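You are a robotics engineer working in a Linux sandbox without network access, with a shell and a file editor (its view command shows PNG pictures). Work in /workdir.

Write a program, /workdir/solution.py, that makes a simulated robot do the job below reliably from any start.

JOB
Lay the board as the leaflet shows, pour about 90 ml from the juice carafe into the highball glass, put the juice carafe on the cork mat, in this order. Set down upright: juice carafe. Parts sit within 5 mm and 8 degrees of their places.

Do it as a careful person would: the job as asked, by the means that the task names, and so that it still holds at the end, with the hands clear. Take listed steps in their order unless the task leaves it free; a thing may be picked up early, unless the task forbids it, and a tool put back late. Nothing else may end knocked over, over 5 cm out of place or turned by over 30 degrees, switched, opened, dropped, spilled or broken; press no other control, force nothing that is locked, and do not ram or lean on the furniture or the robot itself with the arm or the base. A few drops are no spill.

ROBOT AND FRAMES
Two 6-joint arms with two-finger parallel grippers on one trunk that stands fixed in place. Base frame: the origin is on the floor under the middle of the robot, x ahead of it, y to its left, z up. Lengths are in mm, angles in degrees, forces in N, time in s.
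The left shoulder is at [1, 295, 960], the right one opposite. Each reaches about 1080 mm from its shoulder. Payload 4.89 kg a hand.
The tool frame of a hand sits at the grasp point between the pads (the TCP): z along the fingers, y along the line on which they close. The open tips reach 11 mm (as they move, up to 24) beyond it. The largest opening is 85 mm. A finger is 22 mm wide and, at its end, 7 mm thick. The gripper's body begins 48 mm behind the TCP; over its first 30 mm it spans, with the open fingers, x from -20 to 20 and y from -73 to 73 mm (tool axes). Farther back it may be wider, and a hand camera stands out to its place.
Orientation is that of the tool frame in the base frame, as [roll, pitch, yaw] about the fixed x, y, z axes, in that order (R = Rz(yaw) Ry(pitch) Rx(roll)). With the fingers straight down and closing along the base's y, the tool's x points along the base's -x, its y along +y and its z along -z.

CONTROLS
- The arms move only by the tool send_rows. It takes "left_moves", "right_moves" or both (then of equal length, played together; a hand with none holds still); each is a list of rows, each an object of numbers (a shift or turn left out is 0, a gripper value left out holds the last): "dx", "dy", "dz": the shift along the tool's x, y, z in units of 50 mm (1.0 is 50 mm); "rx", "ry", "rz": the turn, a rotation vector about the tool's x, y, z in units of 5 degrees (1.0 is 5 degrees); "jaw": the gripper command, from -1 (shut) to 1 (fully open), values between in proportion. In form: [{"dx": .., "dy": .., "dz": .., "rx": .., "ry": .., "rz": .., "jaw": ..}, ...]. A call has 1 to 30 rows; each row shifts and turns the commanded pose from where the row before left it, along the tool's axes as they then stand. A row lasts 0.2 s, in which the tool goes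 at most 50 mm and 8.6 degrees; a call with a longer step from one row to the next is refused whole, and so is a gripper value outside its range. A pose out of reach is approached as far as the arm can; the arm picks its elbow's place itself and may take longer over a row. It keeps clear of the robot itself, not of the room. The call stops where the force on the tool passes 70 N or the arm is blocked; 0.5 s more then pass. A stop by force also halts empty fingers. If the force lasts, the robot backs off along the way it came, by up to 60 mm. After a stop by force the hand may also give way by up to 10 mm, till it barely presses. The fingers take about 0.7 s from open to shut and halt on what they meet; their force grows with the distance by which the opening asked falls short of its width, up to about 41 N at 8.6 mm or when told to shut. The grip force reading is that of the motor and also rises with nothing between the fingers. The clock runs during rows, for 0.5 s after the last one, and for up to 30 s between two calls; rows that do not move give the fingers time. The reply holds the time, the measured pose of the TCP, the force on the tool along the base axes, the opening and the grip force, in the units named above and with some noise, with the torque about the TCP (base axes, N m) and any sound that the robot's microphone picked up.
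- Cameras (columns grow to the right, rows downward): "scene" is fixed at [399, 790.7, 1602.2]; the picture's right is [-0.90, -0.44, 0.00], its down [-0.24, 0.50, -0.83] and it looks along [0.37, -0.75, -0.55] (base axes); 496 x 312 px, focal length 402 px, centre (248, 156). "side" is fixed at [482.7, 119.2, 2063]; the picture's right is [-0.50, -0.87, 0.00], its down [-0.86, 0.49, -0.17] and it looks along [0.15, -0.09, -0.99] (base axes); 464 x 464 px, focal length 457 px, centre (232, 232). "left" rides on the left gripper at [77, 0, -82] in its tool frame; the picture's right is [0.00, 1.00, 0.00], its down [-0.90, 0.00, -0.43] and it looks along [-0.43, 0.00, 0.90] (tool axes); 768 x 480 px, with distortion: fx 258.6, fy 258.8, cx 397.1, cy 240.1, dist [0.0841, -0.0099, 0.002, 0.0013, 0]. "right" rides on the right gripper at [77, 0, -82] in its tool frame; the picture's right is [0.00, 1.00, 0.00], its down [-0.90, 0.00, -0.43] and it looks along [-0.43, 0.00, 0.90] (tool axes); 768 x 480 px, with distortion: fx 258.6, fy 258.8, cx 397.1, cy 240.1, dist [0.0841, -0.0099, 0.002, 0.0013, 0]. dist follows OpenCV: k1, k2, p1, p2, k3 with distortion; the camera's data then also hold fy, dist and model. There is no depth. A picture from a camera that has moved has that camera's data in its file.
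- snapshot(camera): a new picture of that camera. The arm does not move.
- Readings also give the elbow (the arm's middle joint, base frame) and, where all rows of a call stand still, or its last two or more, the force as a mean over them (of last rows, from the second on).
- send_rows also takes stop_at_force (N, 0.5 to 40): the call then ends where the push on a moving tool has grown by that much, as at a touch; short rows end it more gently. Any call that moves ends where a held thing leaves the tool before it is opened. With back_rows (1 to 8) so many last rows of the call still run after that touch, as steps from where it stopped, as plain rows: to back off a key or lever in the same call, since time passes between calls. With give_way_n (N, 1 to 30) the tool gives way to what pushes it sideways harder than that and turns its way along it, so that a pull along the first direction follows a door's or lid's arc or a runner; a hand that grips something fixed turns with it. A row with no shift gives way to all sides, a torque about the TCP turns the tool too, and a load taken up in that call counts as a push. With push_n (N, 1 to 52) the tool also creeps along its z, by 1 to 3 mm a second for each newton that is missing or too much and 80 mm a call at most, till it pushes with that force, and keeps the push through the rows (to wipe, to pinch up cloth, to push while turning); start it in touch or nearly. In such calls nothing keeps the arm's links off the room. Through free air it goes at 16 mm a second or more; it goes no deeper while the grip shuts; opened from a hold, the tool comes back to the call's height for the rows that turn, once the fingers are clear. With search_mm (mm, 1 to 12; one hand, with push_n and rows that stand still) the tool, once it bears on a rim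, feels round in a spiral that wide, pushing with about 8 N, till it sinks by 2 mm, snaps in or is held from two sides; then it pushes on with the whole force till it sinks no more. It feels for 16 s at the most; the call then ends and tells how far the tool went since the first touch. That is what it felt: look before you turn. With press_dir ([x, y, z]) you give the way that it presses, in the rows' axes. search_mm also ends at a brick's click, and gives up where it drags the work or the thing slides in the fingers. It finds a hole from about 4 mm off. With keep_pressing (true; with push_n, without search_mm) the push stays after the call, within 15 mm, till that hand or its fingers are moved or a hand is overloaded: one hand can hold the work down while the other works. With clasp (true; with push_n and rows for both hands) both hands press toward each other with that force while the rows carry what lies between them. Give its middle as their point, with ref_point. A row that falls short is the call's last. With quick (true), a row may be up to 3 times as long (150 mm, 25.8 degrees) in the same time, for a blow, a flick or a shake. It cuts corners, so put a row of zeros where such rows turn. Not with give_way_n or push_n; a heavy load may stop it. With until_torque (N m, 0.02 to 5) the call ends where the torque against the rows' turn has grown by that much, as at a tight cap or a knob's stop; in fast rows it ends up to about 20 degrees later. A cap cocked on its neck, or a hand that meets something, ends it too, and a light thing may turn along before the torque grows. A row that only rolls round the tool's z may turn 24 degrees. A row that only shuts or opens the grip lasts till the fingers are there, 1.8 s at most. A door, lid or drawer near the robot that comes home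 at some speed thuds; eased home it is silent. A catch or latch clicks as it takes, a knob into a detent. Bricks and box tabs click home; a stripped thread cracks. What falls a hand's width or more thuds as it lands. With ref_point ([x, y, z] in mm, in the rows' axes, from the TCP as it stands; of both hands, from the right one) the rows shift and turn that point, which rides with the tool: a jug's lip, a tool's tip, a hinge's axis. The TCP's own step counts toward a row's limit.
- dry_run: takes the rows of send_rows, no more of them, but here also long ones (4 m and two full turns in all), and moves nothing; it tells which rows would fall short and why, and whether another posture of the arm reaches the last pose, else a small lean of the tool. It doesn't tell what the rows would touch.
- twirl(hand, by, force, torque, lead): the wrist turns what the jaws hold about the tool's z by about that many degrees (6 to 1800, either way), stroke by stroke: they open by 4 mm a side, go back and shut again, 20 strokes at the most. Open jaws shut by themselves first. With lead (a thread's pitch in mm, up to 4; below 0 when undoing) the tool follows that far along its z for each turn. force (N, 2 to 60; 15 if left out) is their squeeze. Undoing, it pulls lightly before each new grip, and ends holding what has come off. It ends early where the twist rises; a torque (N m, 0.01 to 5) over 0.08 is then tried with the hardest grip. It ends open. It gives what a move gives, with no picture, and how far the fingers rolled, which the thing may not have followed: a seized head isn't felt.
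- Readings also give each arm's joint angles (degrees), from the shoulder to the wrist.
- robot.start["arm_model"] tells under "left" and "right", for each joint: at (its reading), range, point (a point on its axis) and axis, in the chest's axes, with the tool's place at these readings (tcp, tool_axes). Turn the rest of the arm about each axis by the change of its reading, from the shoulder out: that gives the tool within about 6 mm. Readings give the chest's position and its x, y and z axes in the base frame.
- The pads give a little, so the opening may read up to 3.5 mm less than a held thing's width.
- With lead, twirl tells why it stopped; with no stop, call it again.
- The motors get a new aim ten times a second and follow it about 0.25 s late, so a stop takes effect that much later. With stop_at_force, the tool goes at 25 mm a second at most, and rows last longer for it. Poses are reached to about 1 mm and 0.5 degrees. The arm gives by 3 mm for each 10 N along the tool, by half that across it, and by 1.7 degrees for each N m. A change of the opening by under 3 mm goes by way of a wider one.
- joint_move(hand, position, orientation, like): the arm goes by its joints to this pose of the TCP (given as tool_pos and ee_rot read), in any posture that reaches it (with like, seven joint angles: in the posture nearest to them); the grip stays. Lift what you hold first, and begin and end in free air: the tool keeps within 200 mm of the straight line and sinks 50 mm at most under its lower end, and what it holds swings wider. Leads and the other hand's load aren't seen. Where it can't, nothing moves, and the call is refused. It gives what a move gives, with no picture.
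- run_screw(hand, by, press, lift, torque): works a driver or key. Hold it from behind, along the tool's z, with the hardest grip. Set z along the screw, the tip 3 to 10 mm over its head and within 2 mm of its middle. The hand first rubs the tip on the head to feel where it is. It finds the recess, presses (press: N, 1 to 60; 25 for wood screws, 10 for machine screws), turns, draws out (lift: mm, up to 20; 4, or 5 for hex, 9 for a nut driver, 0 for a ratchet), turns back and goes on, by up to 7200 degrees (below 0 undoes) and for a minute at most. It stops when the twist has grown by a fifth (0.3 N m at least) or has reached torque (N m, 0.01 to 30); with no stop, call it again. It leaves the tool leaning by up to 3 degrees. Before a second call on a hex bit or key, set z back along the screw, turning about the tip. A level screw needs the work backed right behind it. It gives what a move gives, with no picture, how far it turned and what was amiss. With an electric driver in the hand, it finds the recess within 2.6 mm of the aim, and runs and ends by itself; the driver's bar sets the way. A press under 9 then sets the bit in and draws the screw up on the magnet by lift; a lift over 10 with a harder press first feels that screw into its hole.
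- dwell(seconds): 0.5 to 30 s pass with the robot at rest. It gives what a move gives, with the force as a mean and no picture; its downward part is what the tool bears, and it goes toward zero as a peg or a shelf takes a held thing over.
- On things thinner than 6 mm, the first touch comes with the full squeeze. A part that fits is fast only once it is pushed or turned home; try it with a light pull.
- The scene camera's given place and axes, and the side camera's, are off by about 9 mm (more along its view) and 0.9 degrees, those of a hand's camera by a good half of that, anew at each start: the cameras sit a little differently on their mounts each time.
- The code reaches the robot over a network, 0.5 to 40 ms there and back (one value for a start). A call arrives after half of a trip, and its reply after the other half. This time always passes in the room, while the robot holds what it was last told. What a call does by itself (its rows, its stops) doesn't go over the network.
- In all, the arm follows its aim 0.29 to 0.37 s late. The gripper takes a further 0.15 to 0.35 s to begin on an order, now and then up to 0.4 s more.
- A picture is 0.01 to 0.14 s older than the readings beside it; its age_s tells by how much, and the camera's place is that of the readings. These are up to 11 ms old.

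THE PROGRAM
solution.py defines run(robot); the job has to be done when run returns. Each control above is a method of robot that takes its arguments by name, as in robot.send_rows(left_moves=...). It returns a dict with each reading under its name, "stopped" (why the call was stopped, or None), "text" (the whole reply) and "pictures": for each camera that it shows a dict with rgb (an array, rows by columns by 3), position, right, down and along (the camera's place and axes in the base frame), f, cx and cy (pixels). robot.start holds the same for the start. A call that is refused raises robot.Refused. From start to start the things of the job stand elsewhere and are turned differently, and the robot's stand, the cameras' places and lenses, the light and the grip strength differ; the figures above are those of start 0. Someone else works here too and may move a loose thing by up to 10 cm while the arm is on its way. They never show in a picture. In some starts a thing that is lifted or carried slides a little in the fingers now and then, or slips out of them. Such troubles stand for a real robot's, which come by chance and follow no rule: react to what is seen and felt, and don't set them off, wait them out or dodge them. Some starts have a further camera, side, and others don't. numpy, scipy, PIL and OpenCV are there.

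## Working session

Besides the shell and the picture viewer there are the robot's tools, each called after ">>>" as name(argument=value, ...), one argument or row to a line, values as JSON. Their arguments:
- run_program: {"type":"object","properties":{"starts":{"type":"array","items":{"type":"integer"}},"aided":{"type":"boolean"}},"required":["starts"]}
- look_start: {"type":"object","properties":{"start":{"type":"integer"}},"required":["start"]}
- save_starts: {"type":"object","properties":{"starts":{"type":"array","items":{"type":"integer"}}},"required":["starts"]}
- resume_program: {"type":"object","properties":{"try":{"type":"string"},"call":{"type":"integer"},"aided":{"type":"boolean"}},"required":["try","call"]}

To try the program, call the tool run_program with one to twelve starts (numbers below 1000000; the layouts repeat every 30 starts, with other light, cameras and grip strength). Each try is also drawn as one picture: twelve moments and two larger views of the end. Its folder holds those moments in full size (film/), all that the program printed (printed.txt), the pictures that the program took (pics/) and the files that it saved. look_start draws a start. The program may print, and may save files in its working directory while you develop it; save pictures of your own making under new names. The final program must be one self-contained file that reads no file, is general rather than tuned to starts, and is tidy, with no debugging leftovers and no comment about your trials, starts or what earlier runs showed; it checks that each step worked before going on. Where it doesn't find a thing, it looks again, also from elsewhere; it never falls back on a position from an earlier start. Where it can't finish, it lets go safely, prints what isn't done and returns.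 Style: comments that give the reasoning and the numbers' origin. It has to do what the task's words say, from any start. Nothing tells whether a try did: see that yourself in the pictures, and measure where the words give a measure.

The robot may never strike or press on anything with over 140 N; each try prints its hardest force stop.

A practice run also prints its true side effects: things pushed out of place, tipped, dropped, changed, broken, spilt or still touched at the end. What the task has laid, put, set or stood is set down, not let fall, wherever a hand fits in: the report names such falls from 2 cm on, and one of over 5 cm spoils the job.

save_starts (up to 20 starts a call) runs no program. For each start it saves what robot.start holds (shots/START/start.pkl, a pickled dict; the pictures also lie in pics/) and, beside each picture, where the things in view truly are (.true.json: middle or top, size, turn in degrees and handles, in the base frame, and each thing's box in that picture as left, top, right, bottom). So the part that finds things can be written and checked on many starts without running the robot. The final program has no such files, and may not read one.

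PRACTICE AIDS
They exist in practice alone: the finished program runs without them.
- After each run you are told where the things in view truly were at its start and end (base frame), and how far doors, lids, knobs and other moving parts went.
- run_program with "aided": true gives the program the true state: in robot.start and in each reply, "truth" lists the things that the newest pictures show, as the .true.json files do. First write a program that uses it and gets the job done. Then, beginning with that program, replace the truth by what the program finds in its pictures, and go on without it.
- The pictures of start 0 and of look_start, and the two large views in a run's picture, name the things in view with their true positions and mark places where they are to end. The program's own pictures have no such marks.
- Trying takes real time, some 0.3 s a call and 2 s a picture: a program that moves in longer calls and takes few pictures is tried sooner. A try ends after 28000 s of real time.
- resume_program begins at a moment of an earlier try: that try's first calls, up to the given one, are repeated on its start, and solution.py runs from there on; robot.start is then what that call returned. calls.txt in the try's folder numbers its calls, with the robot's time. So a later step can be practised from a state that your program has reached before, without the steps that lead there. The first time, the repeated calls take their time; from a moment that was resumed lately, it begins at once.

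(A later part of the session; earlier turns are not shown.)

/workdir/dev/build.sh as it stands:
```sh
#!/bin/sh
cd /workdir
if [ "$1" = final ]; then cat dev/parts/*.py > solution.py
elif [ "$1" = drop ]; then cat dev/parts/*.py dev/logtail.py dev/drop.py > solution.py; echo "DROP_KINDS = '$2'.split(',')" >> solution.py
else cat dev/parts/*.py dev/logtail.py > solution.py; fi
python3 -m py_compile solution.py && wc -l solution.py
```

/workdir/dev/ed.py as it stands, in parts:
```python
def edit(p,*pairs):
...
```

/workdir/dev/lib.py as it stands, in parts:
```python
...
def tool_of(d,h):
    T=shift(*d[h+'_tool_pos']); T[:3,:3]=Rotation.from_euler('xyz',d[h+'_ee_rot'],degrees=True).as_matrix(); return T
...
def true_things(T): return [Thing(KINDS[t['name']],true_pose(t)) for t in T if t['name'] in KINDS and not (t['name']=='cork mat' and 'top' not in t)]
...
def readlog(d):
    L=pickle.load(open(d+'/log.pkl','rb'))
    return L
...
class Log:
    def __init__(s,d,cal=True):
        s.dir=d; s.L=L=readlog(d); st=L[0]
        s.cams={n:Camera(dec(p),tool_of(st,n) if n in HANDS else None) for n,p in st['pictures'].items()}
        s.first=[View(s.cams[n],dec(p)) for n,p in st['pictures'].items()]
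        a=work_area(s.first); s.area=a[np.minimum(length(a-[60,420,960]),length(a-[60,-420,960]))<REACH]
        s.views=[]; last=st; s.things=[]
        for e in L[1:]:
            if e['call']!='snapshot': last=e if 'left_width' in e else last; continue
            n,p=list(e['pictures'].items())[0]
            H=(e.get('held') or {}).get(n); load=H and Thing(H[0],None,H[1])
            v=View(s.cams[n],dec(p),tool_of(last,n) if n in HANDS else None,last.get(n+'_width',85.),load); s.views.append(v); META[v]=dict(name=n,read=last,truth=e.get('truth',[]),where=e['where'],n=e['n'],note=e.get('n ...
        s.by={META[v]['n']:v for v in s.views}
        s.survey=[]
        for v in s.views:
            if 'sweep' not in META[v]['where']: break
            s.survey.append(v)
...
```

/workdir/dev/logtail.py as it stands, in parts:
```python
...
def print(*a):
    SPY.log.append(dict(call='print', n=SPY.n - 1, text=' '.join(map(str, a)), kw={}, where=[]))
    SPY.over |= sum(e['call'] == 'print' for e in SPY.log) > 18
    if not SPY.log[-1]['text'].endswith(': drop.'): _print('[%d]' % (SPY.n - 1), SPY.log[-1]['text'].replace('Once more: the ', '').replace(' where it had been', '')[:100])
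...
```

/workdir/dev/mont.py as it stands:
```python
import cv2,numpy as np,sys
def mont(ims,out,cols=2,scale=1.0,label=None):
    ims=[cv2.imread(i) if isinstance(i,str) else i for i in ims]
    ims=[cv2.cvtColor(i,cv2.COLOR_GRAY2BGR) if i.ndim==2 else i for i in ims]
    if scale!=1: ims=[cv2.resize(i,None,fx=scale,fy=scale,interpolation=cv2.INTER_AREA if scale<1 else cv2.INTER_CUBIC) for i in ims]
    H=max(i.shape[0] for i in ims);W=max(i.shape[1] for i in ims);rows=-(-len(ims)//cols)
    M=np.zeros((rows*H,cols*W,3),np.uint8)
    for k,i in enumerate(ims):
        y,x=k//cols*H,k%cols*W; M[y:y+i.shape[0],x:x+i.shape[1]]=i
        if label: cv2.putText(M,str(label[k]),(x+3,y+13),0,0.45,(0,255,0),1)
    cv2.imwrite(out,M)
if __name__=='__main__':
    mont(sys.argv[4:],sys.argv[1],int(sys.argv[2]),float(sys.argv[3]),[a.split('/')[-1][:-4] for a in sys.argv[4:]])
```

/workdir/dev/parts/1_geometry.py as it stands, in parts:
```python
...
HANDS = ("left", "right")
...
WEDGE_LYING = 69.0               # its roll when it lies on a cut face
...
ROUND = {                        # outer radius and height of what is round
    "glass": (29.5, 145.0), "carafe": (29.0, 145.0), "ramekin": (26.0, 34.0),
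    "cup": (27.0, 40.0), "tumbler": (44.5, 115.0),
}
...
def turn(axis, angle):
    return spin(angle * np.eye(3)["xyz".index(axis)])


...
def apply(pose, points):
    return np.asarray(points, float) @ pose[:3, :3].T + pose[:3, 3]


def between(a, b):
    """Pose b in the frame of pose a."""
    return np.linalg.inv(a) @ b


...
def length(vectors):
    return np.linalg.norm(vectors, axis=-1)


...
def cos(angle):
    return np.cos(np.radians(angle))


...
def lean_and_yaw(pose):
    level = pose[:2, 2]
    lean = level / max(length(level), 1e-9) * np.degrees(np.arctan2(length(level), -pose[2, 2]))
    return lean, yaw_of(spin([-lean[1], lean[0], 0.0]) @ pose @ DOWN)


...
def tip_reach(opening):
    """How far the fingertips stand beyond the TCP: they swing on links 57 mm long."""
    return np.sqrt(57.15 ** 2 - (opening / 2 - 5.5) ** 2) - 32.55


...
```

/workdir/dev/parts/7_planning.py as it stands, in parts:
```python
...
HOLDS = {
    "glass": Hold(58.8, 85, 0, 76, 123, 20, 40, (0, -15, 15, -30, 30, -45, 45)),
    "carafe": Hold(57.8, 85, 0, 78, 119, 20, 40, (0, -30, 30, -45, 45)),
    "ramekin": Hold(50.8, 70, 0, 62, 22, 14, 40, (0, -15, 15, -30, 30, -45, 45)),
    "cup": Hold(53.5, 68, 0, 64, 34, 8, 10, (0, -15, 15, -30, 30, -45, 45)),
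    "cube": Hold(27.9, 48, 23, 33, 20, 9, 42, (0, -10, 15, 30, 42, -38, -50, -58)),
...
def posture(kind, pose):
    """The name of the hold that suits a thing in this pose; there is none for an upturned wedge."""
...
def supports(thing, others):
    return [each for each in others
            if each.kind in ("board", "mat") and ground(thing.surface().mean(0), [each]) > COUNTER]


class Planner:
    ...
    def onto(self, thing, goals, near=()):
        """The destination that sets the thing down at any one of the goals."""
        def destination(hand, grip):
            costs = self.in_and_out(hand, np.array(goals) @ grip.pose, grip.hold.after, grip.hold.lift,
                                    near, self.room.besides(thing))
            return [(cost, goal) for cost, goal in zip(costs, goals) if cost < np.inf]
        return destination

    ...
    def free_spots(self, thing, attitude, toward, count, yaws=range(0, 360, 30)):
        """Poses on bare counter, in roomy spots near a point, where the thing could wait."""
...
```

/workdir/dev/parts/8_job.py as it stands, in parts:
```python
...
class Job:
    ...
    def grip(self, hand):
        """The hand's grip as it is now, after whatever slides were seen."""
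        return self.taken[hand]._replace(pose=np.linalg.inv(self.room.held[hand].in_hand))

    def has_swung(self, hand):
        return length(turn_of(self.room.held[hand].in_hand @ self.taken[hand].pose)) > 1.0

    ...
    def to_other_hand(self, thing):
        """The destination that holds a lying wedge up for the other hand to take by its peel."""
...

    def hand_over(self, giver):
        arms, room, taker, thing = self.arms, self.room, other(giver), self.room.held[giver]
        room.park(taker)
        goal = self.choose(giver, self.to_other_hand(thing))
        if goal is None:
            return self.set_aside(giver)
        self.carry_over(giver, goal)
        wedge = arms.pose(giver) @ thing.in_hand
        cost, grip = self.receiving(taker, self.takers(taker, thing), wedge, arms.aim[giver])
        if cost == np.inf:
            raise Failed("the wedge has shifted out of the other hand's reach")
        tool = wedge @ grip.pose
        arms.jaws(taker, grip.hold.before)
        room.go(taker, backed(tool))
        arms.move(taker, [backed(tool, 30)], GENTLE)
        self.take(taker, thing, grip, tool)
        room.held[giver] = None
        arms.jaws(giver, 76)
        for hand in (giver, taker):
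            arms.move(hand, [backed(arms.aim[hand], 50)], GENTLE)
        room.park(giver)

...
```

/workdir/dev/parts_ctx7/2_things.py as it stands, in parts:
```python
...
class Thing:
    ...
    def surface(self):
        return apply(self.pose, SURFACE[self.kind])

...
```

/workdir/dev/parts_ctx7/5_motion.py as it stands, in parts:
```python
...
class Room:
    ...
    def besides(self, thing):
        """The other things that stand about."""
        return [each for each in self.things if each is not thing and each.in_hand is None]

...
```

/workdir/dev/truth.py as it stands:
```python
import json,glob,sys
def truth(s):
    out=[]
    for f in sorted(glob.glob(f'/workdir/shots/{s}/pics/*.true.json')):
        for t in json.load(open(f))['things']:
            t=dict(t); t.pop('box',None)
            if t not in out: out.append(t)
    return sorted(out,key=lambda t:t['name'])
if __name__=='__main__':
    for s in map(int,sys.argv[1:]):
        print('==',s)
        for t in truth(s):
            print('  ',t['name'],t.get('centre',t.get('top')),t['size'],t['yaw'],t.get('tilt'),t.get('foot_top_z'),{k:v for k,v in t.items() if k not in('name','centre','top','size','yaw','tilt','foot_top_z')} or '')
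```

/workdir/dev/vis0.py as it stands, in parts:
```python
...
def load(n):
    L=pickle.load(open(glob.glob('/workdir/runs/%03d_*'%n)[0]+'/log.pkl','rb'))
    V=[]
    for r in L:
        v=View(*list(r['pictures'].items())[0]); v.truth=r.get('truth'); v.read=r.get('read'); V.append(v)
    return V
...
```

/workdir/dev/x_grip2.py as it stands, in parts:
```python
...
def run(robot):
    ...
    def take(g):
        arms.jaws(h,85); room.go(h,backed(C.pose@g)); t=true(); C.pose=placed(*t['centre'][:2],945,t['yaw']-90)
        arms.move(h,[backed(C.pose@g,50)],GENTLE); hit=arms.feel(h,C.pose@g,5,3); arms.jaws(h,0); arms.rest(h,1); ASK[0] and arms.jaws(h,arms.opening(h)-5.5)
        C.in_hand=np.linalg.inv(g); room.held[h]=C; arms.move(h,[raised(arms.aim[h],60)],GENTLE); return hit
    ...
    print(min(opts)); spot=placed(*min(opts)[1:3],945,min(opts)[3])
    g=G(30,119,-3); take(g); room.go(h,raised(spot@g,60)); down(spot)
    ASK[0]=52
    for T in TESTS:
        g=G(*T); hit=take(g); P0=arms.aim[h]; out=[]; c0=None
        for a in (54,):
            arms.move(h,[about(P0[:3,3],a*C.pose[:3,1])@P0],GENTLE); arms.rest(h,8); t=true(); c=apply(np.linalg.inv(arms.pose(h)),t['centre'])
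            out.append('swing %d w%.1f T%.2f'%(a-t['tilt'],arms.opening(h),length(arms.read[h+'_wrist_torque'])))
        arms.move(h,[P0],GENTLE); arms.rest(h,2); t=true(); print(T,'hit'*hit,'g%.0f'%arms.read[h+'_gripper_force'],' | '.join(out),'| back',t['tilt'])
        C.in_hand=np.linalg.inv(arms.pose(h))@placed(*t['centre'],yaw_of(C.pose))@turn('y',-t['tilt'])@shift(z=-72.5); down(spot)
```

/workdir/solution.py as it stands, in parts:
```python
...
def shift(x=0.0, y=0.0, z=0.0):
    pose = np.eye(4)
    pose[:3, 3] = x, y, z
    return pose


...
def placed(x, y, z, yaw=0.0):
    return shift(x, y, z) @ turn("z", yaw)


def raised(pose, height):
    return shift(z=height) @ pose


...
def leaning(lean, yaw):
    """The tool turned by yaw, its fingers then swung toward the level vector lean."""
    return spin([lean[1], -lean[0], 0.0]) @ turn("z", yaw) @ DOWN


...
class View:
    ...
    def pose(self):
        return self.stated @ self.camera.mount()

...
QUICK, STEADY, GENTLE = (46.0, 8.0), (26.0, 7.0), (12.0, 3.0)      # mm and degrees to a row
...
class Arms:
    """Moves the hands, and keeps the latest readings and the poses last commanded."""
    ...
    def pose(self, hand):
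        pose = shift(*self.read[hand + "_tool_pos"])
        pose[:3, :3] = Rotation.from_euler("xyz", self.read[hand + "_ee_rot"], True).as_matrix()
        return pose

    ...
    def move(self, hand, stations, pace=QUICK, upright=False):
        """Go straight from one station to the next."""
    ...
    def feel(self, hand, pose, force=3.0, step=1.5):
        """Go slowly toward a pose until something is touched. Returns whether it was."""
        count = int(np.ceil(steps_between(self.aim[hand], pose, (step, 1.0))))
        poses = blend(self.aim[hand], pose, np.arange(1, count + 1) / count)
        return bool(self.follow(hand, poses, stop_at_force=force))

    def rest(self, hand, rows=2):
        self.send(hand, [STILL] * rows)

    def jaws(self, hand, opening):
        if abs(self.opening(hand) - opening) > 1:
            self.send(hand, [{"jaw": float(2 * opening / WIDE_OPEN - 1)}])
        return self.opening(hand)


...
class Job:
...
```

>>> resume_program(
  try="029_start351",
  call=234,
  aided=true,
)

```text
start 351: the program crashed; ended at 760 s after 148 calls; force stops 0; side effects: dr juice is still touched; picture: runs/033_start351/film.png
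truly, at the start (base frame, mm): serving board middle [718.0, -23.0, 956.0], turned -85.0 degrees; highball glass middle [582.0, -361.0, 1017.0], turned 130.0 degrees; large ice cube middle [822.0, 306.0, 963.0], turned 37.0 degrees; large ice cube middle [922.0, 179.0, 959.0], turned 0.0 degrees; large ice cube middle [1033.0, 250.0, 959.0], turned -27.0 degrees; large ice cube middle [648.0, 166.0, 959.0], turned 152.0 degrees; notched orange wedge middle [845.0, 92.0, 983.0], turned 127.0 degrees; almond ramekin middle [549.0, -221.0, 962.0], turned 53.0 degrees; copper straw middle [833.0, -108.0, 965.0], turned -83.0 degrees; juice carafe middle [697.0, -254.0, 1018.0], turned 21.0 degrees; cork mat top [720.0, -360.0, 950.0], turned -90.0 degrees; rocks glass middle [510.0, 10.0, 1002.0], turned -79.0 degrees
truly, at the end (base frame, mm): serving board middle [718.0, -23.0, 956.0], turned -85.0 degrees; highball glass middle [732.0, 26.0, 1032.0], turned 134.0 degrees; large ice cube middle [731.0, 24.0, 1070.0], turned -91.0 degrees; notched orange wedge middle [730.0, 54.0, 1103.0], turned 94.0 degrees; almond ramekin middle [740.0, -83.0, 977.0], turned 58.0 degrees; copper straw middle [673.0, -27.0, 964.0], turned -85.0 degrees; juice carafe middle [549.0, -258.0, 1018.0], turned 56.0 degrees; cork mat top [720.0, -360.0, 950.0], turned -90.0 degrees; cork mat middle [720.0, -360.0, 948.0], turned -90.0 degrees; rocks glass middle [510.0, 10.0, 1002.0], turned -79.0 degrees; straw rest middle [833.0, -108.0, 955.0], turned -83.0 degrees
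(np.float64(0.0), 540, -260, -45)
(30, 119, -3, 0)  g12 swing 39 w57.0 T0.08 | back 9
(30, 119, -3, 10)  g10 swing 34 w55.7 T0.11 | back 27
(30, 119, -3, 20)  g10 swing 29 w55.7 T0.14 | back 27
(30, 119, -3, -40)  g10 swing 14 w55.7 T0.16 | back 19
(30, 115, 3, 0)  g12 swing 0 w57.2 T0.16 | back 0
(30, 115, 3, 10)  g4 swing 45 w55.5 T0.07 | back 11
(30, 115, 3, 20)  g4 swing 33 w55.4 T0.08 | back 11
Traceback (most recent call last):
  File "solution.py", line 2230, in run
    g=G(*T); hit=take(g); P0=arms.aim[h]; out=[]; c0=None
                 ~~~~^^^
  File "solution.py", line 2216, in take
    C.in_hand=np.linalg.inv(g); room.held[h]=C; arms.move(h,[raised(arms.aim[h],60)],GENTLE); return hit
                                                ~~~~~~~~~^^^^^^^^^^^^^^^^^^^^^^^^^^^^^^^^^^^
  File "solution.py", line 1058, in move
    raise Failed(f"the {hand} arm stopped on its way: {why}")
<run_path>.Failed: the right arm stopped on its way: stopped in row 4 (right hand): the held thing left the tool; the commanded pose is now the measured one
```

```bash
cd /workdir; sed -i 's/arms.jaws(h,0); arms.rest(h,1); ASK\[0\] and arms.jaws(h,arms.opening(h)-5.5)/arms.jaws(h,ASK[0]); arms.rest(h,1)/; s/        g=G(\*T); hit/        ASK[0]=50 if T[3] else 51.7; g=G(*T); hit/' dev/x_grip2.py
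(cat dev/parts/*.py dev/x_grip2.py; echo "ASK=[0]; TESTS=[(*t,y) for t in [(30,115,3),(30,119,6),(38,110,0),(45,119,-2),(45,108,-2),(45,113,2),(55,104,-2),(60,100,-1)] for y in (0,15,-45)]") > solution.py
```

```text
(no output)
```

>>> resume_program(
  try="029_start351",
  call=234,
  aided=true,
)

```text
start 351: the program crashed; ended at 750 s after 141 calls; force stops 0; side effects: none; picture: runs/034_start351/film.png
truly, at the start (base frame, mm): serving board middle [718.0, -23.0, 956.0], turned -85.0 degrees; highball glass middle [582.0, -361.0, 1017.0], turned 130.0 degrees; large ice cube middle [822.0, 306.0, 963.0], turned 37.0 degrees; large ice cube middle [922.0, 179.0, 959.0], turned 0.0 degrees; large ice cube middle [1033.0, 250.0, 959.0], turned -27.0 degrees; large ice cube middle [648.0, 166.0, 959.0], turned 152.0 degrees; notched orange wedge middle [845.0, 92.0, 983.0], turned 127.0 degrees; almond ramekin middle [549.0, -221.0, 962.0], turned 53.0 degrees; copper straw middle [833.0, -108.0, 965.0], turned -83.0 degrees; juice carafe middle [697.0, -254.0, 1018.0], turned 21.0 degrees; cork mat top [720.0, -360.0, 950.0], turned -90.0 degrees; rocks glass middle [510.0, 10.0, 1002.0], turned -79.0 degrees
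truly, at the end (base frame, mm): serving board middle [718.0, -23.0, 956.0], turned -85.0 degrees; highball glass middle [732.0, 26.0, 1032.0], turned 134.0 degrees; large ice cube middle [731.0, 24.0, 1070.0], turned -91.0 degrees; notched orange wedge middle [730.0, 54.0, 1103.0], turned 94.0 degrees; almond ramekin middle [740.0, -83.0, 977.0], turned 58.0 degrees; copper straw middle [673.0, -27.0, 964.0], turned -85.0 degrees; juice carafe middle [612.0, -279.0, 1018.0], turned 178.0 degrees; cork mat top [720.0, -360.0, 950.0], turned -90.0 degrees; cork mat middle [720.0, -360.0, 948.0], turned -90.0 degrees; straw rest middle [833.0, -108.0, 955.0], turned -83.0 degrees; rocks glass middle [510.0, 10.0, 1002.0], turned -79.0 degrees; drink leaflet middle [1016.0, -112.0, 1078.0], turned -90.0 degrees; garnish cup middle [860.0, 73.0, 965.0], turned -67.0 degrees
(np.float64(0.003257228108011473), 620, -260, 90)
(30, 115, 3, 0)  g11 swing 0 w56.9 T0.19 | back 0
(30, 115, 3, 15)  g11 swing 25 w55.0 T0.11 | back 26
(30, 115, 3, -45)  g12 swing 6 w55.4 T0.15 | back 8
(30, 119, 6, 0)  g12 swing 6 w56.9 T0.16 | back 5
(30, 119, 6, 15)  g13 swing 13 w55.0 T0.17 | back 14
(30, 119, 6, -45)  g12 swing 1 w55.4 T0.15 | back 0
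(38, 110, 0, 0)  g12 swing 1 w57.3 T0.16 | back 1
Traceback (most recent call last):
  File "solution.py", line 2232, in run
    arms.move(h,[about(P0[:3,3],a*C.pose[:3,1])@P0],GENTLE); arms.rest(h,8); t=true(); c=apply(np.linalg.inv(arms.pose(h)),t['centre'])
    ~~~~~~~~~^^^^^^^^^^^^^^^^^^^^^^^^^^^^^^^^^^^^^^^^^^^^^^
  File "solution.py", line 1058, in move
    raise Failed(f"the {hand} arm stopped on its way: {why}")
<run_path>.Failed: the right arm stopped on its way: stopped in row 11 (right hand): the held thing left the tool; the commanded pose is now the measured one
```

```bash
cd /workdir; (cat dev/parts/*.py dev/x_grip2.py; echo "ASK=[0]; TESTS=[(*t,y) for t in [(45,108,-2),(45,119,-2),(55,104,-2),(38,110,0)] for y in (15,-15,-45)]") > solution.py
```

```text
(no output)
```

>>> resume_program(
  try="029_start351",
  call=234,
  aided=true,
)

```text
start 351: the program ran to its end; ended at 903 s after 218 calls; force stops 0; side effects: none; picture: runs/035_start351/film.png
truly, at the start (base frame, mm): serving board middle [718.0, -23.0, 956.0], turned -85.0 degrees; highball glass middle [582.0, -361.0, 1017.0], turned 130.0 degrees; large ice cube middle [822.0, 306.0, 963.0], turned 37.0 degrees; large ice cube middle [922.0, 179.0, 959.0], turned 0.0 degrees; large ice cube middle [1033.0, 250.0, 959.0], turned -27.0 degrees; large ice cube middle [648.0, 166.0, 959.0], turned 152.0 degrees; notched orange wedge middle [845.0, 92.0, 983.0], turned 127.0 degrees; almond ramekin middle [549.0, -221.0, 962.0], turned 53.0 degrees; copper straw middle [833.0, -108.0, 965.0], turned -83.0 degrees; juice carafe middle [697.0, -254.0, 1018.0], turned 21.0 degrees; cork mat top [720.0, -360.0, 950.0], turned -90.0 degrees; rocks glass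 middle [510.0, 10.0, 1002.0], turned -79.0 degrees
truly, at the end (base frame, mm): serving board middle [718.0, -23.0, 956.0], turned -85.0 degrees; highball glass middle [732.0, 26.0, 1032.0], turned 134.0 degrees; large ice cube middle [731.0, 24.0, 1070.0], turned -91.0 degrees; notched orange wedge middle [730.0, 54.0, 1103.0], turned 94.0 degrees; almond ramekin middle [740.0, -83.0, 977.0], turned 58.0 degrees; copper straw middle [673.0, -27.0, 964.0], turned -85.0 degrees; juice carafe middle [540.0, -377.0, 1018.0], turned 15.0 degrees; cork mat top [720.0, -360.0, 950.0], turned -90.0 degrees; cork mat middle [720.0, -360.0, 948.0], turned -90.0 degrees; rocks glass middle [510.0, 10.0, 1002.0], turned -79.0 degrees; straw rest middle [833.0, -108.0, 955.0], turned -83.0 degrees
(np.float64(0.0), 540, -380, -75)
(45, 108, -2, 15)  g12 swing 3 w55.0 T0.18 | back 3
(45, 108, -2, -15)  g12 swing 3 w55.1 T0.16 | back 3
(45, 108, -2, -45)  g12 swing 2 w55.2 T0.15 | back 3
(45, 119, -2, 15)  g12 swing 26 w55.1 T0.15 | back 19
(45, 119, -2, -15)  g12 swing 41 w55.7 T0.08 | back 19
(45, 119, -2, -45)  g11 swing 8 w55.5 T0.16 | back 12
(55, 104, -2, 15)  g10 swing 10 w55.1 T0.12 | back 11
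(55, 104, -2, -15)  g10 swing 1 w55.2 T0.13 | back 1
(55, 104, -2, -45)  g10 swing 0 w55.0 T0.14 | back 0
(38, 110, 0, 15)  g11 swing -1 w55.2 T0.17 | back 1
(38, 110, 0, -15)  g12 swing -1 w55.1 T0.14 | back 1
(38, 110, 0, -45)  g11 swing -1 w55.4 T0.17 | back 1
```

```bash
cd /workdir; cat > dev/t_straw.py <<'E'
exec(open('/workdir/dev/lib.py').read())
R=[]
for d in sorted(glob.glob('runs/%s_start*'%sys.argv[1])):
    try: L=readlog(d)
    except Exception: continue
    if 'call' not in L[1]: continue
    T={}
    for e in L:
        if e['call']=='snapshot':
            T.update({t.kind:t.pose for t in true_things(e.get('truth',[]))}); B={k:p for k,p,_ in e.get('belief',[])}
    if 'straw' in B and 'straw' in T and 'board' in B:
        t=between(T['board'],T['straw'])[:3,3]-(0,-46,19); b=between(B['board'],B['straw'])[:3,3]-(0,-46,19)
        if length(t)<30: R.append(np.r_[t,b]); 
        if 2.2<length(t)<30 or 2.2<length(b)<30: print(d[5:],t.round(1),b.round(1))
R=np.array(R); print(len(R),R.mean(0),R.std(0))
E
python3 dev/t_straw.py '02*'
```

```text
021_start253 [-1.4  0.   0. ] [-1.6 -1.5  1. ]
021_start264 [-0.2 -0.3  0. ] [-3.1 -0.1  1. ]
021_start267 [-1.4  0.   0. ] [-1.7 -1.9  1. ]
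025_start315 [ 2.  -1.8  0. ] [0.8 0.2 0. ]
21 [ 0.24 -0.09  0.   -0.3  -0.25  0.33] [1.09 0.78 0.   1.   0.93 0.47]
```

```bash
cd /workdir; cat > dev/t_lying.py <<'E'
exec(open('/workdir/dev/lib.py').read())
for d in sorted(glob.glob('runs/%s_start*'%sys.argv[1])):
    try: L=readlog(d)
    except Exception: continue
    if 'call' not in L[1]: continue
    out=[]; W=None; gmax=0; on=None; last=None
    for e in L:
        if e['call']=='print':
            if 'left the' in e['text']: out.append('[slip]')
            continue
        if e['call']=='snapshot':
            for t in e.get('truth',[]):
                if t['name'].endswith('wedge'):
                    W=t
                    if on and 'hand_over' in e['where'] and e['kw']['camera']==on: out.append('c%s'%apply(np.linalg.inv(tool_of(last,on)),t['centre']).round().astype(int)); on=None
            continue
        if 'left_width' not in e: continue
        last=e
        for h in HANDS:
            gmax=max(gmax,e[h+'_gripper_force'])
            if h+'_moves' in e['kw'] and e['where'][-4:-1]==['take','rest','send'] or h+'_moves' in e['kw'] and e['where'][-3:]==['take','rest','send']:
                P=tool_of(e,h)
                if W and W['tilt']>50 and length(P[:3,3]-W['centre'])<40 and P[2,3]<1000:
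                    on=h; out.append('| w%.1f g%.0f l%.0f tip%.1f c%s'%(e[h+'_width'],e[h+'_gripper_force'],length(lean_and_yaw(P)[0]),apply(P,(0,0,tip_reach(e[h+'_width'])))[2]-945,apply(np.linalg.inv(P),W['centre']).round().astype(int)))
            if on==h and e.get('stopped') and 'left the' in e['stopped']: out.append('LOST@'+e['where'][-5]+'/'+e['where'][-4]+e['stopped'][14:17]); on=None
    if any(o[0]=='|' for o in out): print(d[5:].replace('_start',':'),'G%.0f'%gmax,' '.join(' '.join(out).split()))
E
python3 dev/t_lying.py '0[12]*'
```

```text
013:62 G35 | w55.5 g5 l0 tip1.4 c[-10 0 16]
015:64 G35 | w55.7 g5 l0 tip0.2 c[-11 1 14] c[-11 1 14]
015:66 G43 | w16.3 g0 l15 tip22.2 c[-9 1 39] | w16.1 g0 l15 tip22.2 c[-9 2 39] | w16.3 g0 l15 tip22.1 c[-9 2 39] | w16.6 g0 l15 tip22.2 c[-9 2 39] | w16.5 g0 l15 tip22.0 c[-9 2 39] | w16.4 g0 l15 tip21.7 c[-10 3 38]
016:78 G20 [slip] | w54.6 g4 l12 tip3.4 c[13 0 15] | w56.0 g7 l0 tip0.0 c[-10 0 14] c[-10 0 14]
016:79 G37 | w56.2 g7 l0 tip0.2 c[-11 -1 14] c[-11 0 15]
016:83 G30 | w55.7 g6 l0 tip0.7 c[12 1 15] | w55.7 g6 l0 tip0.2 c[-12 0 14] c[-12 0 14]
017:87 G35 | w55.1 g5 l12 tip2.4 c[-10 1 18] c[-10 1 18]
017:92 G34 | w56.2 g7 l0 tip-0.3 c[-10 0 14] c[-11 0 14]
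018:114 G43 | w55.0 g4 l0 tip0.2 c[-11 0 14] c[-11 0 15]
018:124 G45 | w55.1 g4 l0 tip-0.2 c[-10 -5 14] c[-11 -4 14]
018:126 G36 | w56.0 g7 l0 tip0.2 c[-11 1 14] c[-11 0 14]
018:139 G43 | w55.6 g7 l0 tip0.4 c[-11 -1 15] c[-11 0 15]
018:143 G39 | w55.5 g6 l0 tip-0.1 c[11 0 14] LOST@fetch/pick 1 | w55.1 g5 l0 tip0.3 c[-12 -1 14] c[-13 -1 14]
021:242 G42 | w54.5 g15 l0 tip0.0 c[-10 1 14] c[-11 1 14]
021:244 G43 | w54.2 g15 l0 tip0.3 c[-10 2 15] c[-9 2 14]
021:246 G39 | w52.3 g10 l0 tip0.8 c[-9 -4 15] LOST@fetch/pick 4 [slip] | w54.4 g17 l0 tip0.4 c[-11 2 15] c[-11 0 14] | w54.3 g17 l0 tip0.5 c[-10 0 15] c[-11 0 15]
021:259 G31 | w55.2 g12 l0 tip-0.2 c[-16 2 14] LOST@carry_over/go 6 [slip]
021:263 G44 | w53.9 g11 l0 tip0.2 c[-8 -4 15] LOST@carry_over/go 14 [slip] | w53.1 g9 l12 tip2.2 c[-9 -4 15] c[-9 -4 14] [slip] | w53.7 g11 l12 tip3.1 c[-10 1 15] c[-10 -1 15] | w55.0 g17 l0 tip0.0 c[-11 2 14] c[-10 0 14]
021:264 G42 | w54.4 g11 l0 tip1.2 c[-12 -1 15] c[-11 -1 16]
021:267 G42 | w54.5 g15 l12 tip2.2 c[-9 -1 18] c[-10 0 18]
022:271 G43 [slip] | w52.9 g1 l35 tip28.3 c[-10 -3 14] LOST@fetch/pick 9 [slip] | w53.8 g9 l35 tip27.8 c[-9 -1 14] | w55.2 g7 l0 tip0.1 c[-11 0 14] c[-10 0 14]
022:273 G25 [slip] | w54.7 g6 l12 tip2.5 c[-12 0 14] c[-11 1 14]
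022:276 G33 | w55.5 g5 l0 tip1.3 c[-10 0 15] LOST@carry_over/go le [slip] | w54.7 g5 l0 tip1.5 c[-11 0 16] c[-12 -2 15]
022:289 G28 | w55.6 g6 l0 tip0.0 c[-11 -1 14] LOST@carry_over/go le [slip]
022:293 G38 | w54.8 g5 l0 tip1.6 c[-10 3 16] LOST@carry_over/go le [slip] | w55.1 g8 l0 tip0.1 c[-7 0 14] c[-6 0 15]
022:297 G28 | w55.2 g4 l12 tip2.5 c[-9 0 19] LOST@carry_over/go le [slip] | w55.5 g6 l0 tip-0.1 c[-11 0 14] c[-11 0 14]
023:305 G24 | w55.6 g4 l0 tip1.6 c[-11 -1 16] c[-11 0 15] | w56.1 g6 l0 tip0.1 c[-11 1 14] c[-12 1 14]
023:312 G39 | w55.2 g8 l0 tip0.2 c[-12 -1 14] | w54.7 g6 l12 tip2.2 c[-10 4 14] c[-10 4 14]
025:319 G28 | w55.4 g8 l0 tip-0.2 c[-11 0 14] c[-11 0 13]
```

```bash
cd /workdir; cp -r dev/parts dev/parts_v1; cat dev/ed.py; cat > dev/x_palm.py <<'E'

import pickle
def run(robot):
    st=pickle.load(open('/workdir/shots/351/start.pkl','rb'))
    class R:
        start=st; Refused=robot.Refused
        def __getattr__(s,n): return getattr(robot,n)
    arms=Arms(R()); h='right'; arms.rest(h,1); arms.aim={k:arms.pose(k) for k in HANDS}
    for w,x in ((85,-27),(85,-15),(66,-27),(66,-15),(66,0)):
        P=placed(697,-254,945+145,-69)@shift(-x)@leaning((0,0),0)
        arms.jaws(h,w); arms.move(h,[raised(P,60)]); arms.move(h,[raised(P,-20)],GENTLE); hit=arms.feel(h,raised(P,-80)); print(w,x,hit,1090-arms.pose(h)[2,3]); arms.move(h,[raised(P,60)],GENTLE)
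E
cat dev/parts/*.py dev/x_palm.py > solution.py
```

```text
def edit(p,*pairs):
    import glob; p=glob.glob('/workdir/dev/parts/'+p+'*.py')[0]; s=open(p).read()
    for a,b in pairs:
        if isinstance(a,tuple):
            assert s.count(a[0])==1,(p,a[0],s.count(a[0]))
            i=s.index(a[0]); j=s.index(a[1],i) if a[1] else len(s); s=s[:i]+b+s[j:]
        else:
            assert s.count(a)==1,(p,a,s.count(a)); s=s.replace(a,b)
    open(p,'w').write(s)
```

>>> resume_program(
  try="029_start351",
  call=234,
  aided=true,
)

```text
start 351: the program ran to its end; ended at 516 s after 23 calls; force stops 0; side effects: none; picture: runs/036_start351/film.png
truly, at the start (base frame, mm): serving board middle [718.0, -23.0, 956.0], turned -85.0 degrees; highball glass middle [582.0, -361.0, 1017.0], turned 130.0 degrees; large ice cube middle [822.0, 306.0, 963.0], turned 37.0 degrees; large ice cube middle [922.0, 179.0, 959.0], turned 0.0 degrees; large ice cube middle [1033.0, 250.0, 959.0], turned -27.0 degrees; large ice cube middle [648.0, 166.0, 959.0], turned 152.0 degrees; notched orange wedge middle [845.0, 92.0, 983.0], turned 127.0 degrees; almond ramekin middle [549.0, -221.0, 962.0], turned 53.0 degrees; copper straw middle [833.0, -108.0, 965.0], turned -83.0 degrees; juice carafe middle [697.0, -254.0, 1018.0], turned 21.0 degrees; cork mat top [720.0, -360.0, 950.0], turned -90.0 degrees; rocks glass middle [510.0, 10.0, 1002.0], turned -79.0 degrees
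truly, at the end (base frame, mm): serving board middle [718.0, -23.0, 956.0], turned -85.0 degrees; highball glass middle [732.0, 26.0, 1032.0], turned 134.0 degrees; large ice cube middle [731.0, 24.0, 1070.0], turned -91.0 degrees; notched orange wedge middle [730.0, 54.0, 1103.0], turned 94.0 degrees; almond ramekin middle [740.0, -83.0, 977.0], turned 58.0 degrees; copper straw middle [673.0, -27.0, 964.0], turned -85.0 degrees; juice carafe middle [697.0, -254.0, 1018.0], turned 22.0 degrees; cork mat top [720.0, -360.0, 950.0], turned -90.0 degrees; cork mat middle [720.0, -360.0, 948.0], turned -90.0 degrees; straw rest middle [833.0, -108.0, 955.0], turned -83.0 degrees; rocks glass middle [510.0, 10.0, 1002.0], turned -79.0 degrees; drink leaflet middle [1016.0, -112.0, 1078.0], turned -90.0 degrees; garnish cup middle [860.0, 73.0, 965.0], turned -67.0 degrees
85 -27 True 48.09999999999991
85 -15 True 48.200000000000045
66 -27 True 41.59999999999991
66 -15 True 36.0
66 0 True 37.90000000000009
```

```bash
cd /workdir; (cat dev/parts/*.py dev/x_grip2.py; echo "ASK=[0]; TESTS=[(*t,y) for t in [(38,112,-.3),(45,112,.5),(38,113,-2),(38,120,0)] for y in (0,15,-45)]") > solution.py
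```

```text
(no output)
```

>>> resume_program(
  try="029_start351",
  call=234,
  aided=true,
)

```text
start 351: the program crashed; ended at 824 s after 178 calls; force stops 0; side effects: none; picture: runs/037_start351/film.png
truly, at the start (base frame, mm): serving board middle [718.0, -23.0, 956.0], turned -85.0 degrees; highball glass middle [582.0, -361.0, 1017.0], turned 130.0 degrees; large ice cube middle [822.0, 306.0, 963.0], turned 37.0 degrees; large ice cube middle [922.0, 179.0, 959.0], turned 0.0 degrees; large ice cube middle [1033.0, 250.0, 959.0], turned -27.0 degrees; large ice cube middle [648.0, 166.0, 959.0], turned 152.0 degrees; notched orange wedge middle [845.0, 92.0, 983.0], turned 127.0 degrees; almond ramekin middle [549.0, -221.0, 962.0], turned 53.0 degrees; copper straw middle [833.0, -108.0, 965.0], turned -83.0 degrees; juice carafe middle [697.0, -254.0, 1018.0], turned 21.0 degrees; cork mat top [720.0, -360.0, 950.0], turned -90.0 degrees; rocks glass middle [510.0, 10.0, 1002.0], turned -79.0 degrees
truly, at the end (base frame, mm): serving board middle [718.0, -23.0, 956.0], turned -85.0 degrees; highball glass middle [732.0, 26.0, 1032.0], turned 134.0 degrees; large ice cube middle [731.0, 24.0, 1070.0], turned -91.0 degrees; notched orange wedge middle [730.0, 54.0, 1103.0], turned 94.0 degrees; almond ramekin middle [740.0, -83.0, 977.0], turned 58.0 degrees; copper straw middle [673.0, -27.0, 964.0], turned -85.0 degrees; juice carafe middle [533.0, -363.0, 1018.0], turned 2.0 degrees; cork mat top [720.0, -360.0, 950.0], turned -90.0 degrees; cork mat middle [720.0, -360.0, 948.0], turned -90.0 degrees; rocks glass middle [510.0, 10.0, 1002.0], turned -79.0 degrees; straw rest middle [833.0, -108.0, 955.0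], turned -83.0 degrees
(np.float64(0.0), 540, -380, -90)
(38, 112, -0.3, 0)  g12 swing 6 w57.1 T0.18 | back 6
(38, 112, -0.3, 15)  g12 swing 1 w55.0 T0.17 | back 1
(38, 112, -0.3, -45)  g11 swing 13 w55.7 T0.23 | back 20
(45, 112, 0.5, 0)  g12 swing 1 w57.2 T0.13 | back 2
(45, 112, 0.5, 15)  g11 swing 0 w55.0 T0.19 | back 1
(45, 112, 0.5, -45)  g10 swing 0 w55.2 T0.17 | back 0
(38, 113, -2, 0)  g12 swing 9 w57.1 T0.21 | back 9
(38, 113, -2, 15)  g10 swing 0 w55.4 T0.15 | back 1
(38, 113, -2, -45)  g11 swing 0 w54.9 T0.16 | back 3
Traceback (most recent call last):
  File "solution.py", line 2234, in run
    arms.move(h,[P0],GENTLE); arms.rest(h,2); t=true(); print(T,'hit'*hit,'g%.0f'%arms.read[h+'_gripper_force'],' | '.join(out),'| back',t['tilt'])
    ~~~~~~~~~^^^^^^^^^^^^^^^
  File "solution.py", line 1058, in move
    raise Failed(f"the {hand} arm stopped on its way: {why}")
<run_path>.Failed: the right arm stopped on its way: stopped in row 20 (right hand): the held thing left the tool; the commanded pose is now the measured one
```

```bash
cd /workdir; python3 - <<'E'
import sys; sys.path.insert(0,'dev')
from ed import edit
edit('7',
(("# how far under that they may reach;","HOLDS = {"),
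'''# how far under that they may reach; lift: what takes it clear of the board, the pan or a rim;
# roll: how it is set aside. An upturned wedge falls on its side once it is rolled by 45 degrees.
# The carafe is taken as deep as the palm allows: held higher up, it swings when it is tipped.
Hold = namedtuple("Hold", "width before squeeze after height below lift tilts roll", defaults=[0])
'''),
('Hold(57.8, 85, 0, 78, 119, 20, 40, (0, -30, 30, -45, 45))','Hold(57.8, 85, 0, 78, 112, 22, 40, (0, -38, 38, -45, 45))'),
('''55, (0, -12, 12)),
''','''55, (0, -12, 12), WEDGE_LYING),
    "upturned wedge": Hold(56.5, 70, 52.8, 68, 0, 12, 45, (-28, 28, -40, 40, -52, 52), 100),
'''),
('"""The name of the hold that suits a thing in this pose; there is none for an upturned wedge."""','"""The name of the hold that suits a thing in this pose."""'),
('''    elif name == "wedge":       # higher''','''    elif name == "upturned wedge":  # by its tips too
        frames = [(turn("x", 180) @ turn("z", 90), 0)]
    elif name == "wedge":       # higher'''),
('''        if name not in HOLDS:
            return []
''',''),
(('''        """Ways to push a small thing 40 mm''','''        height = max(points'''),
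'''        """Ways to push a small thing 40 mm into the open with shut fingers: (cost, hand, from, to)."""
        points, others, options = thing.surface(), self.room.besides(thing), []
        under = supports(thing, others)
'''),
('''under, others)
                         + 40 / gaps[-1] + 4 * upturned * cos(heading) ** 2)''','''under, others) + 40 / gaps[-1])'''),
)
edit('8',
('''        return thing.in_hand is None and length(pose[:3, 3] - place[:3, 3]) < 4.0 and askew < 6.0''',
'''        # The groove holds the straw to 3.5 mm, and it is seen to no better than that along its length.
        leeway = 7.0 if thing.kind == "straw" and abs(between(place, pose)[1:3, 3]).max() < 3.5 else 4.0
        return thing.in_hand is None and length(pose[:3, 3] - place[:3, 3]) < leeway and askew < 6.0'''),
('''        if thing.in_hand is None and posture(thing.kind, thing.pose) == "lying wedge":
            return self.to_other_hand(thing)
''','''        name = thing.in_hand is None and posture(thing.kind, thing.pose)
        if name == "upturned wedge":
            rolled = turn("x", -HOLDS[name].roll)
            return self.planner.onto(thing, self.planner.free_spots(thing, rolled, self.planner.within_both, 5))
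        if name == "lying wedge":
            return self.to_other_hand(thing)
'''),
('''            proper = turn("x", -WEDGE_LYING * (hold is HOLDS["lying wedge"]))
            for attitude in (proper, hanging):
''','''            for attitude in (turn("x", -hold.roll), hanging):
'''),
('''            if load and load.kind != kind:
''','''            if load and (load.kind != kind or self.taken[hand].hold is HOLDS["upturned wedge"]):
'''),
('''        # A carafe that has swung, or slid till it hangs by its rim, is set down and taken afresh.
        by_rim = self.grip(hand).pose[2, 3] > ROUND["carafe"][1] - 14
        if goal is None or by_rim or self.has_swung(hand):''','''        # A carafe that has swung, or slid so far that it would, is set down and taken afresh.
        slid = self.grip(hand).pose[2, 3] - self.taken[hand].pose[2, 3]
        if goal is None or slid > 10 or self.has_swung(hand):'''),
)
edit('6',('range(-24, 25, 6)','range(-42, 43, 6)'))
E
grep -n "def juice_level" -A3 dev/parts/4*.py | head -2; cat dev/fake.py | head -20; time python3 dev/t_plan.py 'range(30)' | sed 's/gla.*\(ram\|str\):[LR][0-9.]* car/car/' | cut -c1-110
```

```text
346:def juice_level(carafe, view):
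347-    """Height of the juice in the upright carafe: where its far wall stops being red all across.
# kinematic stand-in for dry testing of the planner
class FakeRobot:
    class Refused(Exception): pass
    def __init__(s,n):
        s.start=start(n); s.r={k:v for k,v in s.start.items()}; s.P={}; s.rows=0; s.calls=0
        for h in HANDS:
            T=shift(*s.r[h+'_tool_pos']); T[:3,:3]=Rotation.from_euler('xyz',s.r[h+'_ee_rot'],degrees=True).as_matrix(); s.P[h]=T
    def send_rows(s,**kw):
        s.calls+=1
        for h in HANDS:
            rows=kw.get(h+'_moves',[]); assert len(rows)<=30
            for r in rows:
                d=50*np.array([r.get(k,0) for k in('dx','dy','dz')]); w=5*np.array([r.get(k,0) for k in('rx','ry','rz')])
                assert length(d)<=50 and length(w)<=8.6,(d,w)
                s.P[h]=s.P[h]@shift(*d)@spin(w); s.rows+=1
                if 'jaw' in r: s.r[h+'_width']=(r['jaw']+1)*42.5
            s.r[h+'_tool_pos']=s.P[h][:3,3]; s.r[h+'_ee_rot']=Rotation.from_matrix(s.P[h][:3,:3]).as_euler('xyz',True)
        s.r['time']=s.rows*.2+s.calls*.5
        return dict(s.r)
    def snapshot(s,camera):
0: car:R0.9 tilt38 az20 t18
1: car:R1.3 tilt38 az56 t15
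2: car:R1.0 tilt38 az0 t19
3: car:L0.8 tilt38 az-20 t26
4: car:R0.9 tilt38 az20 t24
5: car:R1.2 tilt38 az-56 t21
6: cup:L0.4>(816,149) car:R1.1 tilt38 az-40 t29
7: str:R0.9>(600,220) gla:R0.0 cub:R0.0 cub:R0.0 cub:R0.0 cub:L0.2 wed:L1.2 ram:R0.0 str*:R0.3 car:R0.9 tilt38
8: car:R0.9 tilt38 az-20 t17
9: car:R0.9 tilt38 az0 t18
10: car:R0.9 tilt38 az-20 t19
11: cup:L0.2>(807,180) car:R0.9 tilt38 az-20 t21
12: car:R0.9 tilt38 az40 t41
13: cup:L0.1>(764,285) car:R1.3 tilt44 az-56 t15
14: gla:R0.0 cub:R0.1 cub:R0.0 cub:R0.0 cub:L0.1 wed:L1.1 ram:R0.0 str:L1.4>(560,-140) str*:R0.3 car:R1.7 tilt
15: car:R0.8 tilt38 az-20 t24
16: car:L0.8 tilt38 az0 t16
17: car:L0.9 tilt38 az-20 t18
18: car:L0.9 tilt38 az-20 t14
19: car:R0.9 tilt38 az-40 t22
20: car:R0.9 tilt38 az0 t20
21: car:R1.0 tilt38 az-20 t13
22: car:R1.0 tilt38 az0 t21
23: car:R0.9 tilt38 az0 t20
24: car:R0.9 tilt38 az-40 t51
25: car:R0.9 tilt0 az180>(560,140) car:R0.9 tilt38 az-20 t23
26: cup:L2.5>(877,331) car:L0.9 tilt38 az-20 t30
27: car:R0.8 tilt38 az0 t21
28: car:R0.9 tilt38 az20 t20
29: car:R1.0 tilt38 az0 t15 
of 30 failed 0
real	5m51.335s
user	11m25.412s
sys	0m3.769s
```

```bash
cd /workdir; grep -c "does not show well" runs/02[678]*/printed.txt | grep -v ":0"; cat > dev/resume.py <<'E'

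# ======== development only: go on from a resumed moment
_run3 = run
def run(robot):
    st = _pickle.load(open('/workdir/shots/%d/start.pkl' % RESUME[0], 'rb'))
    class R:
        start = st; Refused = robot.Refused
        def __getattr__(s, n): return getattr(robot, n)
    init = Job.__init__
    def init2(s, r):
        init(s, r); s.arms.rest('left', 1); s.arms.aim = {h: s.arms.pose(h) for h in HANDS}
        s.eyes.expected['cube'] = RESUME[1]
        for h in HANDS:
            if s.arms.aim[h][2, 3] < 1150: s.arms.move(h, [raised(s.arms.aim[h], 1150 - s.arms.aim[h][2, 3])], STEADY)
    Job.__init__ = init2
    _run3(R())
E
dev/build.sh; cat dev/resume.py >> solution.py; echo "RESUME=(357,0)" >> solution.py
```

```text
runs/027_start341/printed.txt:2
runs/028_start351/printed.txt:54
2249 solution.py
```

>>> resume_program(
  try="028_start357",
  call=161,
  aided=true,
)

```text
start 357: the program ran to its end; ended at 883 s after 269 calls; force stops 0; side effects: none; picture: runs/038_start357/film.png
truly, at the start (base frame, mm): serving board middle [715.0, -200.0, 956.0], turned 93.0 degrees; highball glass middle [467.0, -370.0, 1017.0], turned 79.0 degrees; large ice cube middle [786.0, 247.0, 963.0], turned -163.0 degrees; large ice cube middle [657.0, 0.0, 959.0], turned 61.0 degrees; large ice cube middle [792.0, -22.0, 959.0], turned 75.0 degrees; large ice cube middle [906.0, 219.0, 959.0], turned 160.0 degrees; notched orange wedge middle [862.0, 49.0, 951.0], turned 61.0 degrees; almond ramekin middle [579.0, -322.0, 962.0], turned -96.0 degrees; copper straw middle [860.0, -232.0, 965.0], turned -117.0 degrees; juice carafe middle [747.0, -512.0, 1018.0], turned 17.0 degrees; cork mat top [720.0, -410.0, 950.0], turned -90.0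 degrees; rocks glass middle [510.0, -40.0, 1002.0], turned -79.0 degrees
truly, at the end (base frame, mm): serving board middle [715.0, -200.0, 956.0], turned 93.0 degrees; highball glass middle [702.0, -252.0, 1032.0], turned 82.0 degrees; large ice cube middle [700.0, -251.0, 1042.0], turned -132.0 degrees; large ice cube middle [699.0, -253.0, 986.0], turned 33.0 degrees; large ice cube middle [707.0, -251.0, 1014.0], turned 33.0 degrees; large ice cube middle [702.0, -251.0, 1070.0], turned 138.0 degrees; notched orange wedge middle [704.0, -279.0, 1103.0], turned 93.0 degrees; almond ramekin middle [696.0, -139.0, 977.0], turned -108.0 degrees; copper straw middle [760.0, -197.0, 964.0], turned 94.0 degrees; juice carafe middle [718.0, -410.0, 1023.0], turned 76.0 degrees; cork mat top [720.0, -410.0, 950.0], turned -90.0 degrees
[108] wedge did not show.
[238] Poured 97 ml.
[258] carafe did not show.
[269] All steps are done.
real 688 cpu 164 sim 883 calls 270
```

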